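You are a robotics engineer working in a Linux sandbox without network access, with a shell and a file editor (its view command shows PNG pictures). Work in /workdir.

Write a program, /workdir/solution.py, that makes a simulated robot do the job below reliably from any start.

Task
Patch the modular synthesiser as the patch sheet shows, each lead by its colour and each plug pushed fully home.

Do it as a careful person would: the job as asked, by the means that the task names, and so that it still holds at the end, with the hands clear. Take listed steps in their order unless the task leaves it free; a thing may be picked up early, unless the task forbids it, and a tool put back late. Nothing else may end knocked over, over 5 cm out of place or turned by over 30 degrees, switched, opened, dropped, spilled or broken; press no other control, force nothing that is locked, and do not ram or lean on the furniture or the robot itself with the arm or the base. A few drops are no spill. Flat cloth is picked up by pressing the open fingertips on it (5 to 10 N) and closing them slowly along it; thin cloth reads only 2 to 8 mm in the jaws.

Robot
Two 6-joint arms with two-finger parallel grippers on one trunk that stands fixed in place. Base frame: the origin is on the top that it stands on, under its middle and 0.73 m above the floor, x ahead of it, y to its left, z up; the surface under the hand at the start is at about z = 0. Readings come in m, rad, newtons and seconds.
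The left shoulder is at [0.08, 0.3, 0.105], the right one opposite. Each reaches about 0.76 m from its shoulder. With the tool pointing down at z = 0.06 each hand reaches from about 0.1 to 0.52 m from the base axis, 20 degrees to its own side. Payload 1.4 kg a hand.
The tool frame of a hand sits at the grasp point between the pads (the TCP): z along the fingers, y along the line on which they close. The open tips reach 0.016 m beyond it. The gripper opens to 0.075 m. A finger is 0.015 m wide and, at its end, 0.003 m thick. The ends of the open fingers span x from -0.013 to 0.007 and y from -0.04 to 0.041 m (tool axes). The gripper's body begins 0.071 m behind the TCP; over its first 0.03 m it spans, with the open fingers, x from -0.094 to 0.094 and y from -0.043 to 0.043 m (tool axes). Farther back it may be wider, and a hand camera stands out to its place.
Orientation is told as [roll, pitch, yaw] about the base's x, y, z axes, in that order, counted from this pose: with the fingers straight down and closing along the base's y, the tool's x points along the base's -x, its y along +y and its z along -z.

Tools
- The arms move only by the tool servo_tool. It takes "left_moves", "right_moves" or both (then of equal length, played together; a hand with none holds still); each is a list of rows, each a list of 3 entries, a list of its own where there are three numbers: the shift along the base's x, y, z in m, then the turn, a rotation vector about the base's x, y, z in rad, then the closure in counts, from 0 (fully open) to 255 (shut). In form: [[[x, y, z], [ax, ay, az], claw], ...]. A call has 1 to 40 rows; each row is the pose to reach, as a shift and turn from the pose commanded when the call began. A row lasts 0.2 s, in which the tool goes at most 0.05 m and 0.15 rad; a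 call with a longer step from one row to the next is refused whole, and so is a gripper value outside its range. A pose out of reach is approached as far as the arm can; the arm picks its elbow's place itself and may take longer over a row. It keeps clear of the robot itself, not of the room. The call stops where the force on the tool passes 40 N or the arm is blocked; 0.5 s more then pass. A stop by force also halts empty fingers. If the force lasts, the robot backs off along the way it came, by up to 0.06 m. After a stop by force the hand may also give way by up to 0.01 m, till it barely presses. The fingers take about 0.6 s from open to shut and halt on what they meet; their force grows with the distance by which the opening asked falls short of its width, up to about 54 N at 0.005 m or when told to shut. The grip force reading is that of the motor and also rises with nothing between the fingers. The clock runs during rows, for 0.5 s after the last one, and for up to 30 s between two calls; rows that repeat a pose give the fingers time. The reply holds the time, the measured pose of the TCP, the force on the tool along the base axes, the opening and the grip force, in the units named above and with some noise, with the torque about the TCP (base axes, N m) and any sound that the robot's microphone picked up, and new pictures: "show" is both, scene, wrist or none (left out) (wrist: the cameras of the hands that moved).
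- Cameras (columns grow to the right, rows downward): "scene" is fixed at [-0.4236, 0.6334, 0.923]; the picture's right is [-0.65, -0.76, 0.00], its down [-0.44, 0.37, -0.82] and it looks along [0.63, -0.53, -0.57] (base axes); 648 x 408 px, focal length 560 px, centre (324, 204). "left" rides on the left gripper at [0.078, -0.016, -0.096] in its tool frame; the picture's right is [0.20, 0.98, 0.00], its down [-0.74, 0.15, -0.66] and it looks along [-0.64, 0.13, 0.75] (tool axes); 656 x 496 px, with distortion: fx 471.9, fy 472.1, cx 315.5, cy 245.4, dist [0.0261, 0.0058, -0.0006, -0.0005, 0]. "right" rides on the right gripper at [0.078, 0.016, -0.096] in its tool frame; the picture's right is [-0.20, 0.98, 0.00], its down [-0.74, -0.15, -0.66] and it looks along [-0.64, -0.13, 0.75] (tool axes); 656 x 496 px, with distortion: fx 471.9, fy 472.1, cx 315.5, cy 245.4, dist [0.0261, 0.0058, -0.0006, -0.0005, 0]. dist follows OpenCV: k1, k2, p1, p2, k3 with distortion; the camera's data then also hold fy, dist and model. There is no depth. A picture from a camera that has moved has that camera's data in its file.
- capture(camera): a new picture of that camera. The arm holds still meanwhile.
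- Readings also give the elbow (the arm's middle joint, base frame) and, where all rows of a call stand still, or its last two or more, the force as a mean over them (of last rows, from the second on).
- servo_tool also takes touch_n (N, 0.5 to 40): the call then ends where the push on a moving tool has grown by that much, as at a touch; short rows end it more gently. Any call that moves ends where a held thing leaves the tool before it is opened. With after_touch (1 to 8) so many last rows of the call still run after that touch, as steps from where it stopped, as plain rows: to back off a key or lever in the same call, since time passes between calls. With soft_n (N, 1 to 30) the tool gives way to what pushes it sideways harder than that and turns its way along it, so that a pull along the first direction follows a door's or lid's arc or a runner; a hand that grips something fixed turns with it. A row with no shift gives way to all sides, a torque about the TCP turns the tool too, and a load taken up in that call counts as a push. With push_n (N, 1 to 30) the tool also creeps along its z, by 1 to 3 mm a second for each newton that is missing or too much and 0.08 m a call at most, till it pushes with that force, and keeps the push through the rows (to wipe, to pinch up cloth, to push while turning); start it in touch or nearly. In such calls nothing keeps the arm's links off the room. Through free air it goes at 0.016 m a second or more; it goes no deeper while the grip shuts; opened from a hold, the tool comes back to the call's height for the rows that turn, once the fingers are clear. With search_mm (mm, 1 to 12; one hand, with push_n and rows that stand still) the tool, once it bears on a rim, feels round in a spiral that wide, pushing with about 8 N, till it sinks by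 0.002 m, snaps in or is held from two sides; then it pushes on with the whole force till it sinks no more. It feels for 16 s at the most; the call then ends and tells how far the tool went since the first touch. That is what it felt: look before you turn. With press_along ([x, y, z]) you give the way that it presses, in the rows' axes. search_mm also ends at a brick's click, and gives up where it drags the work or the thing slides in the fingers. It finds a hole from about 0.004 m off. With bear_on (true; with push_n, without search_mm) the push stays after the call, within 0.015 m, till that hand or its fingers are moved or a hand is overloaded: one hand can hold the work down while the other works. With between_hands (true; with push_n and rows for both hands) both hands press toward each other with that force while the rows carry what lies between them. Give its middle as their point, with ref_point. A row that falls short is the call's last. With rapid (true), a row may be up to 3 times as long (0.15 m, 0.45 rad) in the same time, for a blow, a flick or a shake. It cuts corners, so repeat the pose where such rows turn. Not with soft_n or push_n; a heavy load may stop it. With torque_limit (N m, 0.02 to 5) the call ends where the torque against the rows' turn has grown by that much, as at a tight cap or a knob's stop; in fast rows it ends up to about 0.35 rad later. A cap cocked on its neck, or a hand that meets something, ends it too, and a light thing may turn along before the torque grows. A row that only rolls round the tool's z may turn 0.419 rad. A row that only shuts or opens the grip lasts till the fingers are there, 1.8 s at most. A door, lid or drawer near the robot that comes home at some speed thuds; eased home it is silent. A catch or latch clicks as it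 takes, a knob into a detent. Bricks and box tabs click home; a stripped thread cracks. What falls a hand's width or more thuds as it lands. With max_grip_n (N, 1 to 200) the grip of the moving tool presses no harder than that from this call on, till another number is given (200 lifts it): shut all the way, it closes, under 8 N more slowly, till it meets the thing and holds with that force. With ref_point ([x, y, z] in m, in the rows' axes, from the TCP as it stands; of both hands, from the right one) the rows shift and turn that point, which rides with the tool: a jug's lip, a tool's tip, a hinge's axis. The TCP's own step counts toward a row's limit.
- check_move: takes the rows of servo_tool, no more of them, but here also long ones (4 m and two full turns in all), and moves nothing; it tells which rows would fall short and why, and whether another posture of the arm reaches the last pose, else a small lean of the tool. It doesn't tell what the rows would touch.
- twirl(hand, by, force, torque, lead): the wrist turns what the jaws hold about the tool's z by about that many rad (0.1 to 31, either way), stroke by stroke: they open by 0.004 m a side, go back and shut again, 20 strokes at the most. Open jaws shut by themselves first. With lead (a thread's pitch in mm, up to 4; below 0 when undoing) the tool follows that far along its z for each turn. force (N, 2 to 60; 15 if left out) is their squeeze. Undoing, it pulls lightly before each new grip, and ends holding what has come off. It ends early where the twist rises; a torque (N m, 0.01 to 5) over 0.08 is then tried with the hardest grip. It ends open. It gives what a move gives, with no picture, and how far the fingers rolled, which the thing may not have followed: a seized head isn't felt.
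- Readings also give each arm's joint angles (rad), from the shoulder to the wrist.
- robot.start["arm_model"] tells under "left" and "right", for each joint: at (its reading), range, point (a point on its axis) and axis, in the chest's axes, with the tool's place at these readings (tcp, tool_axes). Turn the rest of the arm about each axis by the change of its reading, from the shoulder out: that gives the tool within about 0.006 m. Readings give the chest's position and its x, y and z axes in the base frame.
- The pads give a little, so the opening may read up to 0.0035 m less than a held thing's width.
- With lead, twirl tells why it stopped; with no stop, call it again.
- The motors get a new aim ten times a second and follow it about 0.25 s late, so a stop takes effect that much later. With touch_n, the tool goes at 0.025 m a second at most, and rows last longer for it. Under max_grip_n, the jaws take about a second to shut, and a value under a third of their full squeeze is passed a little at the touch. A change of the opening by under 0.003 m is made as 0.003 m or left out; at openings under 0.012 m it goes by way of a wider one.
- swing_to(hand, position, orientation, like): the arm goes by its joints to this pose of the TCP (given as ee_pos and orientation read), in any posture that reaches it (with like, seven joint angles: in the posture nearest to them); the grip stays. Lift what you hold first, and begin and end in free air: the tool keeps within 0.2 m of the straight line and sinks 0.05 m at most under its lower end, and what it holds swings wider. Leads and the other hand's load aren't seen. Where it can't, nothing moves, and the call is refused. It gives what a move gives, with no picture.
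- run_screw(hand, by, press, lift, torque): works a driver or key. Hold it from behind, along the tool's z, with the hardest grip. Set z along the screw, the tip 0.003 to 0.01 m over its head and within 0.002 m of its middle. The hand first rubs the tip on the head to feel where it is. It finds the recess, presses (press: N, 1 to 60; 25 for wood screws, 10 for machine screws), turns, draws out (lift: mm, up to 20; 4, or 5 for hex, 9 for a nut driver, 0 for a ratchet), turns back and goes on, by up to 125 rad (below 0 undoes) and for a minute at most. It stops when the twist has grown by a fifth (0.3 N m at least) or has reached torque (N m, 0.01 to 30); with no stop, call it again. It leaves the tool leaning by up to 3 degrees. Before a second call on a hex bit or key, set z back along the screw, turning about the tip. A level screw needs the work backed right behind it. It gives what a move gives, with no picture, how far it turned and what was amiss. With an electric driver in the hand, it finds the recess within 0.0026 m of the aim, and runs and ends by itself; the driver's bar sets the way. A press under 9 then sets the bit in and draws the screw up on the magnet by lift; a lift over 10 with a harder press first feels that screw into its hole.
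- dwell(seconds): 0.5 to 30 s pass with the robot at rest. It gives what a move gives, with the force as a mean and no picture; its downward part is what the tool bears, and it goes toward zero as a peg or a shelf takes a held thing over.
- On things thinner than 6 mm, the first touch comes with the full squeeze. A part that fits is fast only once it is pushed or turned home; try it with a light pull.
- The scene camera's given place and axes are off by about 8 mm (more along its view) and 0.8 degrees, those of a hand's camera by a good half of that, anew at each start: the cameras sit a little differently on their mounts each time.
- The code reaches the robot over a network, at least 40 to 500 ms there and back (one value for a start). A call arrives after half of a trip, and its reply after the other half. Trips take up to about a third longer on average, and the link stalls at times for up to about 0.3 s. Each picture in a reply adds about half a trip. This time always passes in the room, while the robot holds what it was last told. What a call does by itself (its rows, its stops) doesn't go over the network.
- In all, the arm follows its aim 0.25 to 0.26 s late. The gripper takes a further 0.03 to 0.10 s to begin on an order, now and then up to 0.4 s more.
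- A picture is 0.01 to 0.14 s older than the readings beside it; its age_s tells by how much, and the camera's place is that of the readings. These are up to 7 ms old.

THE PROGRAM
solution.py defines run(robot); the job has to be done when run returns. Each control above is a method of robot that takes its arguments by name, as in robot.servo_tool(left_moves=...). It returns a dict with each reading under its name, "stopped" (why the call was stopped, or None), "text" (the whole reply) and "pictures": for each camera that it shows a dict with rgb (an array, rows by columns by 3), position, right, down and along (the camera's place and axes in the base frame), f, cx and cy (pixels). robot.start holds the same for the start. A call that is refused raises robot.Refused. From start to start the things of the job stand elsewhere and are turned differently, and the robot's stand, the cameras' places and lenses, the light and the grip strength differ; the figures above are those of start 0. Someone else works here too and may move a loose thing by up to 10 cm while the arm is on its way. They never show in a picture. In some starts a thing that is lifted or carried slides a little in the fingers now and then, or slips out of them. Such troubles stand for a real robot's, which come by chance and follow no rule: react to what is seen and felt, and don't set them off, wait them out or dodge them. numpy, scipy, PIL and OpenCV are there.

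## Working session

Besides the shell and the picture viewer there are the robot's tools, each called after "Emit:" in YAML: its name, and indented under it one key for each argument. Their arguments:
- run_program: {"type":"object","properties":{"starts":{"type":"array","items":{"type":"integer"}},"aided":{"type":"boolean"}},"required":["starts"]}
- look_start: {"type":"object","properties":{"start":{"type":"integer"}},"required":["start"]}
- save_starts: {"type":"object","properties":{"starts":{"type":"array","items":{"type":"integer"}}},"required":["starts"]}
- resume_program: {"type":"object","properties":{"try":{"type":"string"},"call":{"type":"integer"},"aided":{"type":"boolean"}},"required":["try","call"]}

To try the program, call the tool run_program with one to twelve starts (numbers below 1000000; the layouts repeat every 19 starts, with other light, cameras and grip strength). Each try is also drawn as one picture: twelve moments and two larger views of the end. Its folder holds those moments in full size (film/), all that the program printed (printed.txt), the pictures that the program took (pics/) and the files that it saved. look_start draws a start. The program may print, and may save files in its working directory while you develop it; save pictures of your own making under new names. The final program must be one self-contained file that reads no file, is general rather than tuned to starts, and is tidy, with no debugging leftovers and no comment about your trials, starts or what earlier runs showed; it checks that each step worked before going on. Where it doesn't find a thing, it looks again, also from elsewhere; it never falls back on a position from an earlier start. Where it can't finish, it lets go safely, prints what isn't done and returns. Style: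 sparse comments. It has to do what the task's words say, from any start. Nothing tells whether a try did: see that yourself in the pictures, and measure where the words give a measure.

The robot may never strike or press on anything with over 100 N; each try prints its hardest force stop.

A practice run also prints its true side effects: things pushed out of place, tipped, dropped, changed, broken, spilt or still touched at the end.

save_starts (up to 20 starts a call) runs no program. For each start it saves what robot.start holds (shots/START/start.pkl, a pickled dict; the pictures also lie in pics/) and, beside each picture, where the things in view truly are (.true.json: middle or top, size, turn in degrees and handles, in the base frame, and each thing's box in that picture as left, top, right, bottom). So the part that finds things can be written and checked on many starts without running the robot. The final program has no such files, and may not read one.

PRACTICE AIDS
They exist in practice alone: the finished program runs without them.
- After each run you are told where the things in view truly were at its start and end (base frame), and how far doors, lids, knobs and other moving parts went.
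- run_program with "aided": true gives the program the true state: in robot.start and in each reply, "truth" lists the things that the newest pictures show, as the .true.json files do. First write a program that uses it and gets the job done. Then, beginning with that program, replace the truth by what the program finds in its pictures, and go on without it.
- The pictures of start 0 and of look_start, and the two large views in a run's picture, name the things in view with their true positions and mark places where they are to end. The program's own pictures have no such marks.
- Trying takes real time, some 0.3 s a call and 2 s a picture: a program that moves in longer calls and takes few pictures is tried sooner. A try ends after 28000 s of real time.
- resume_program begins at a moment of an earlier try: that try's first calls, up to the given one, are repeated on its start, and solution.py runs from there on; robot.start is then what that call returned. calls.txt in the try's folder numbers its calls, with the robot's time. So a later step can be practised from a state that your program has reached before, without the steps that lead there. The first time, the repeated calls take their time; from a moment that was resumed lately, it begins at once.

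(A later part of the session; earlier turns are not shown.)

View /tmp/end_061_0.png

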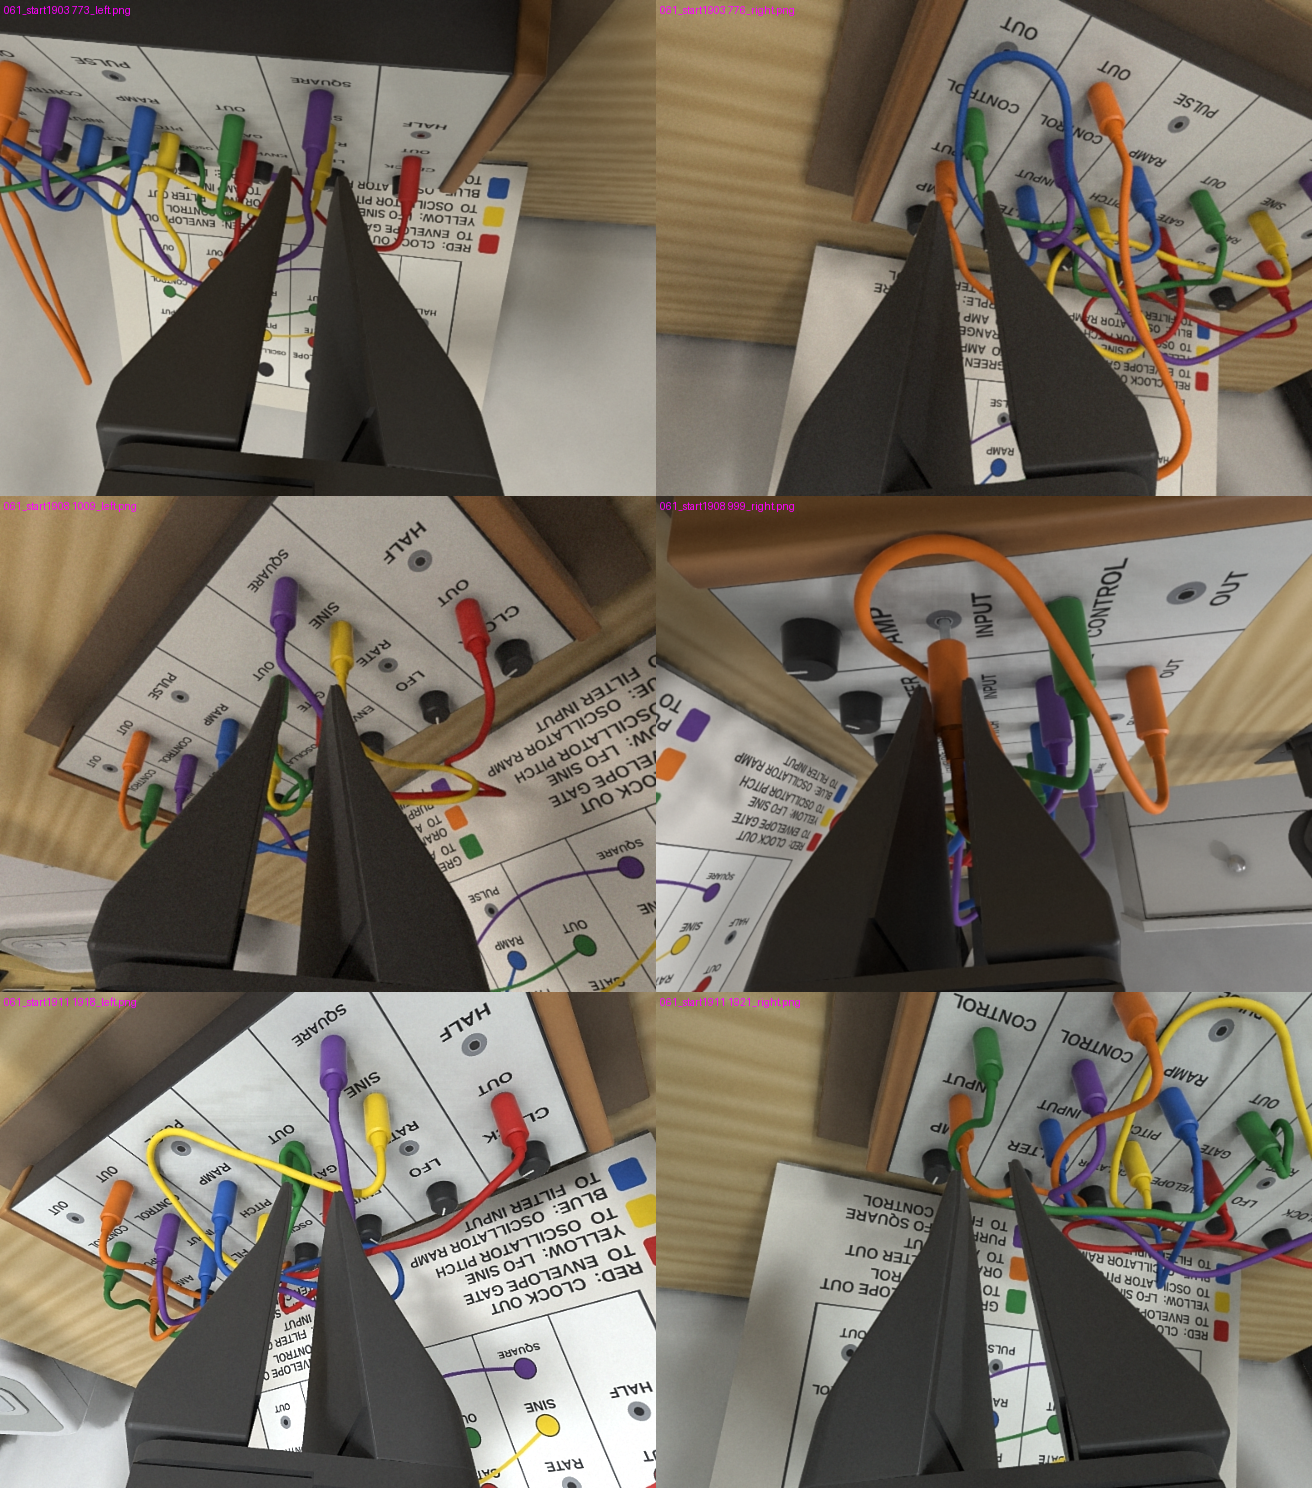

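View /tmp/end_061_1.png

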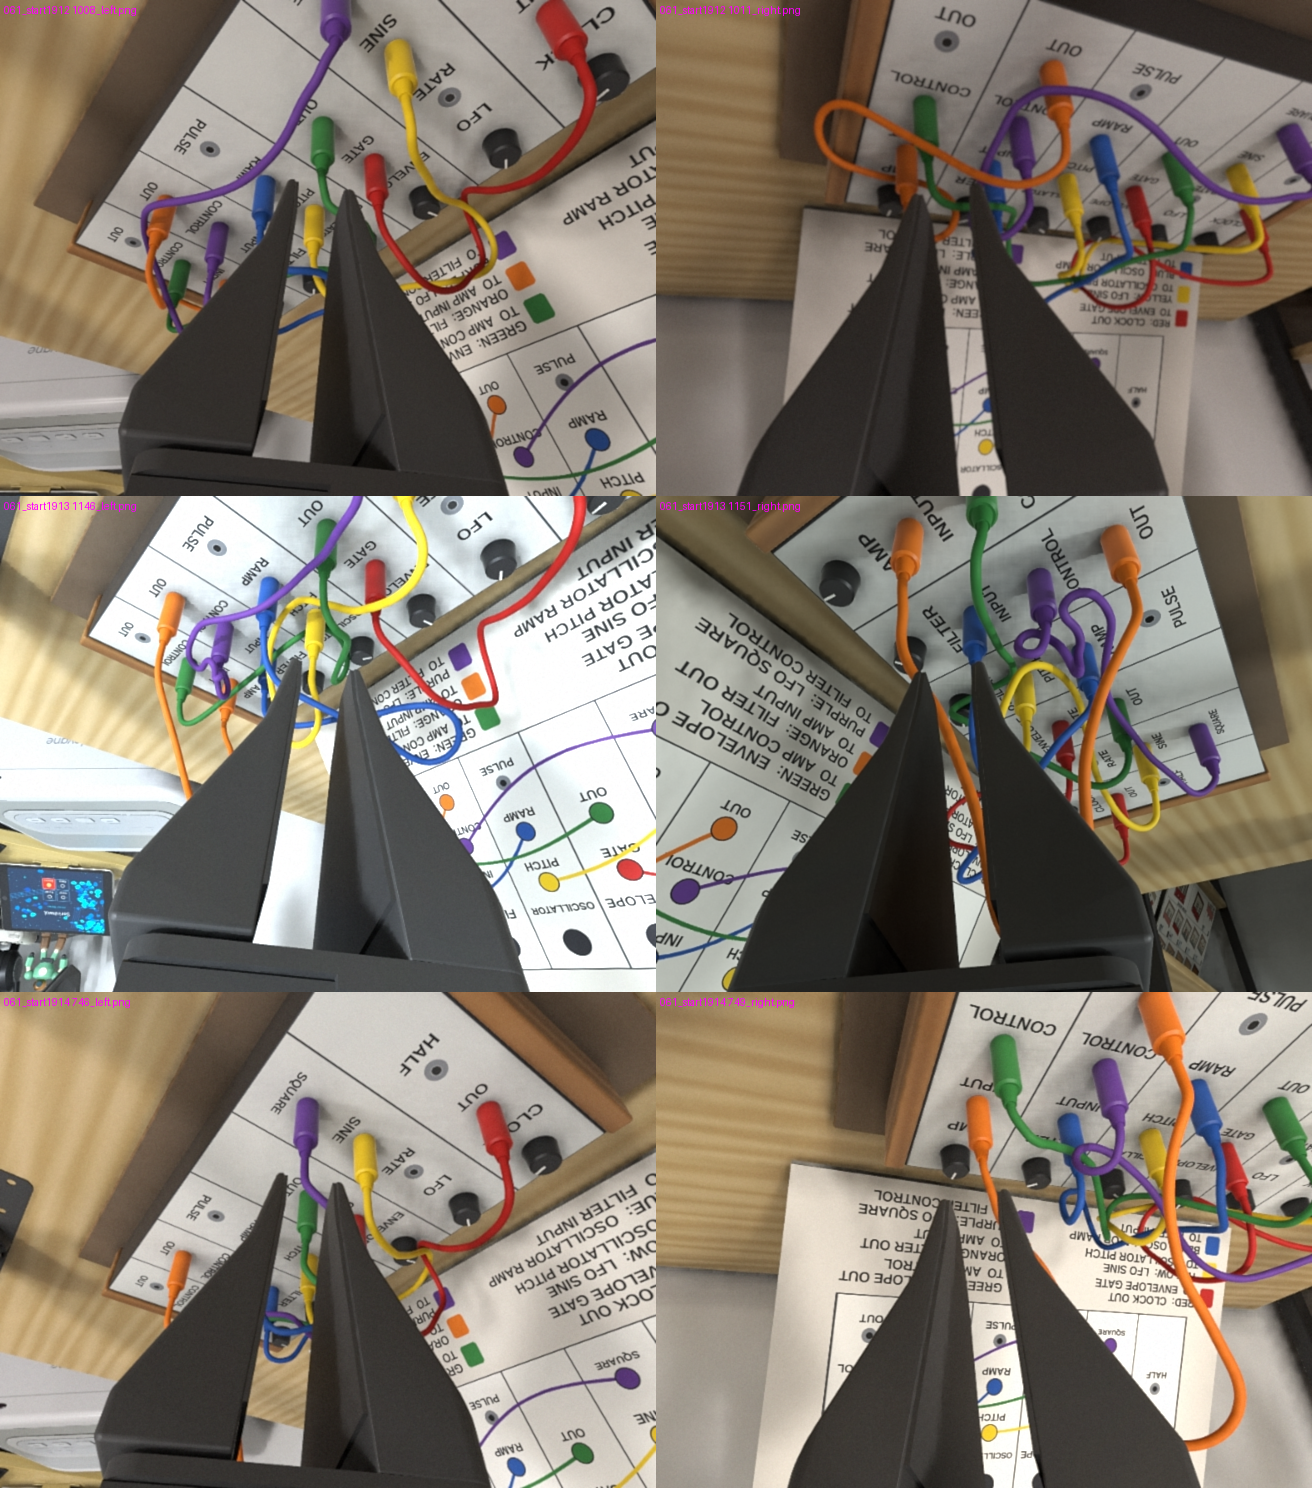

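View /tmp/end_061_2.png

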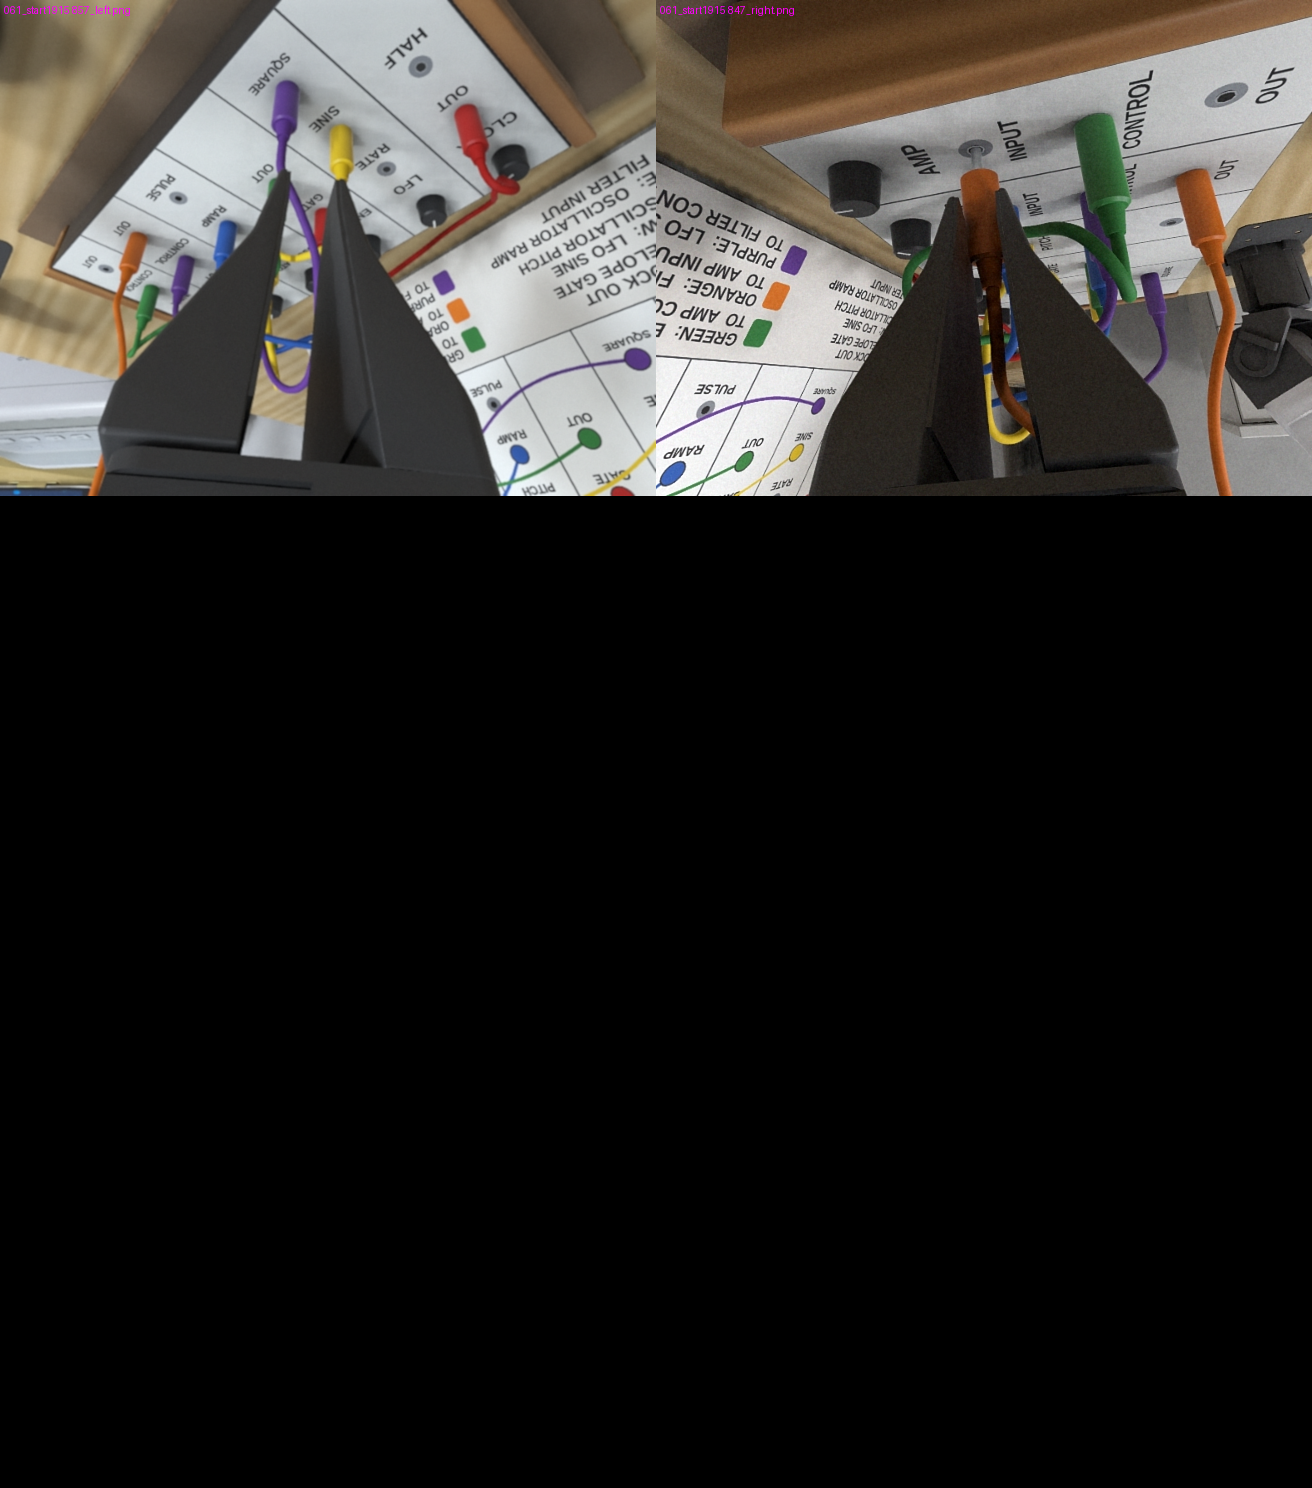

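View /workdir/runs/061_start1911/film.png

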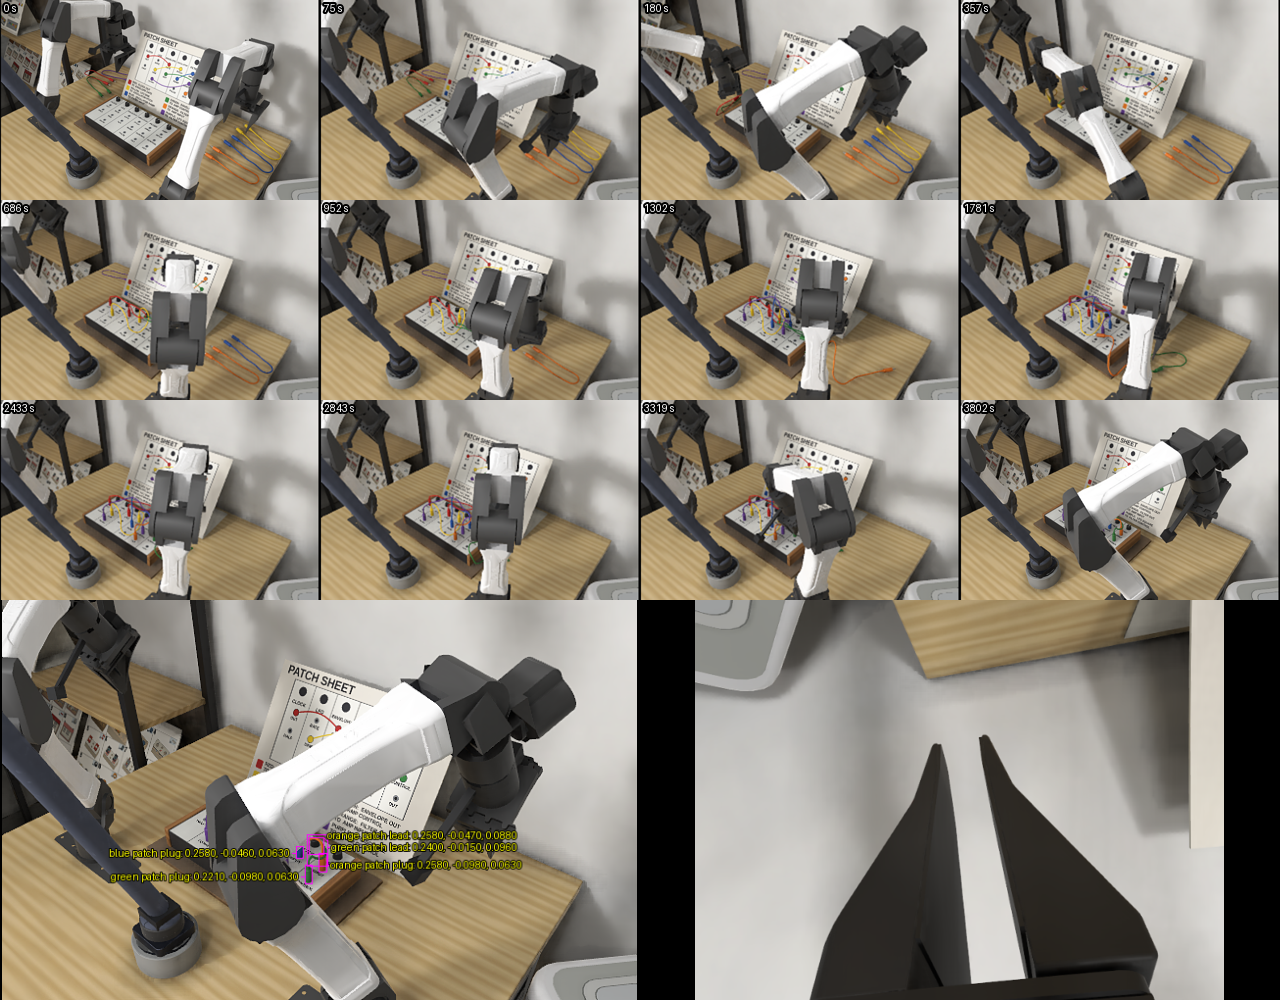

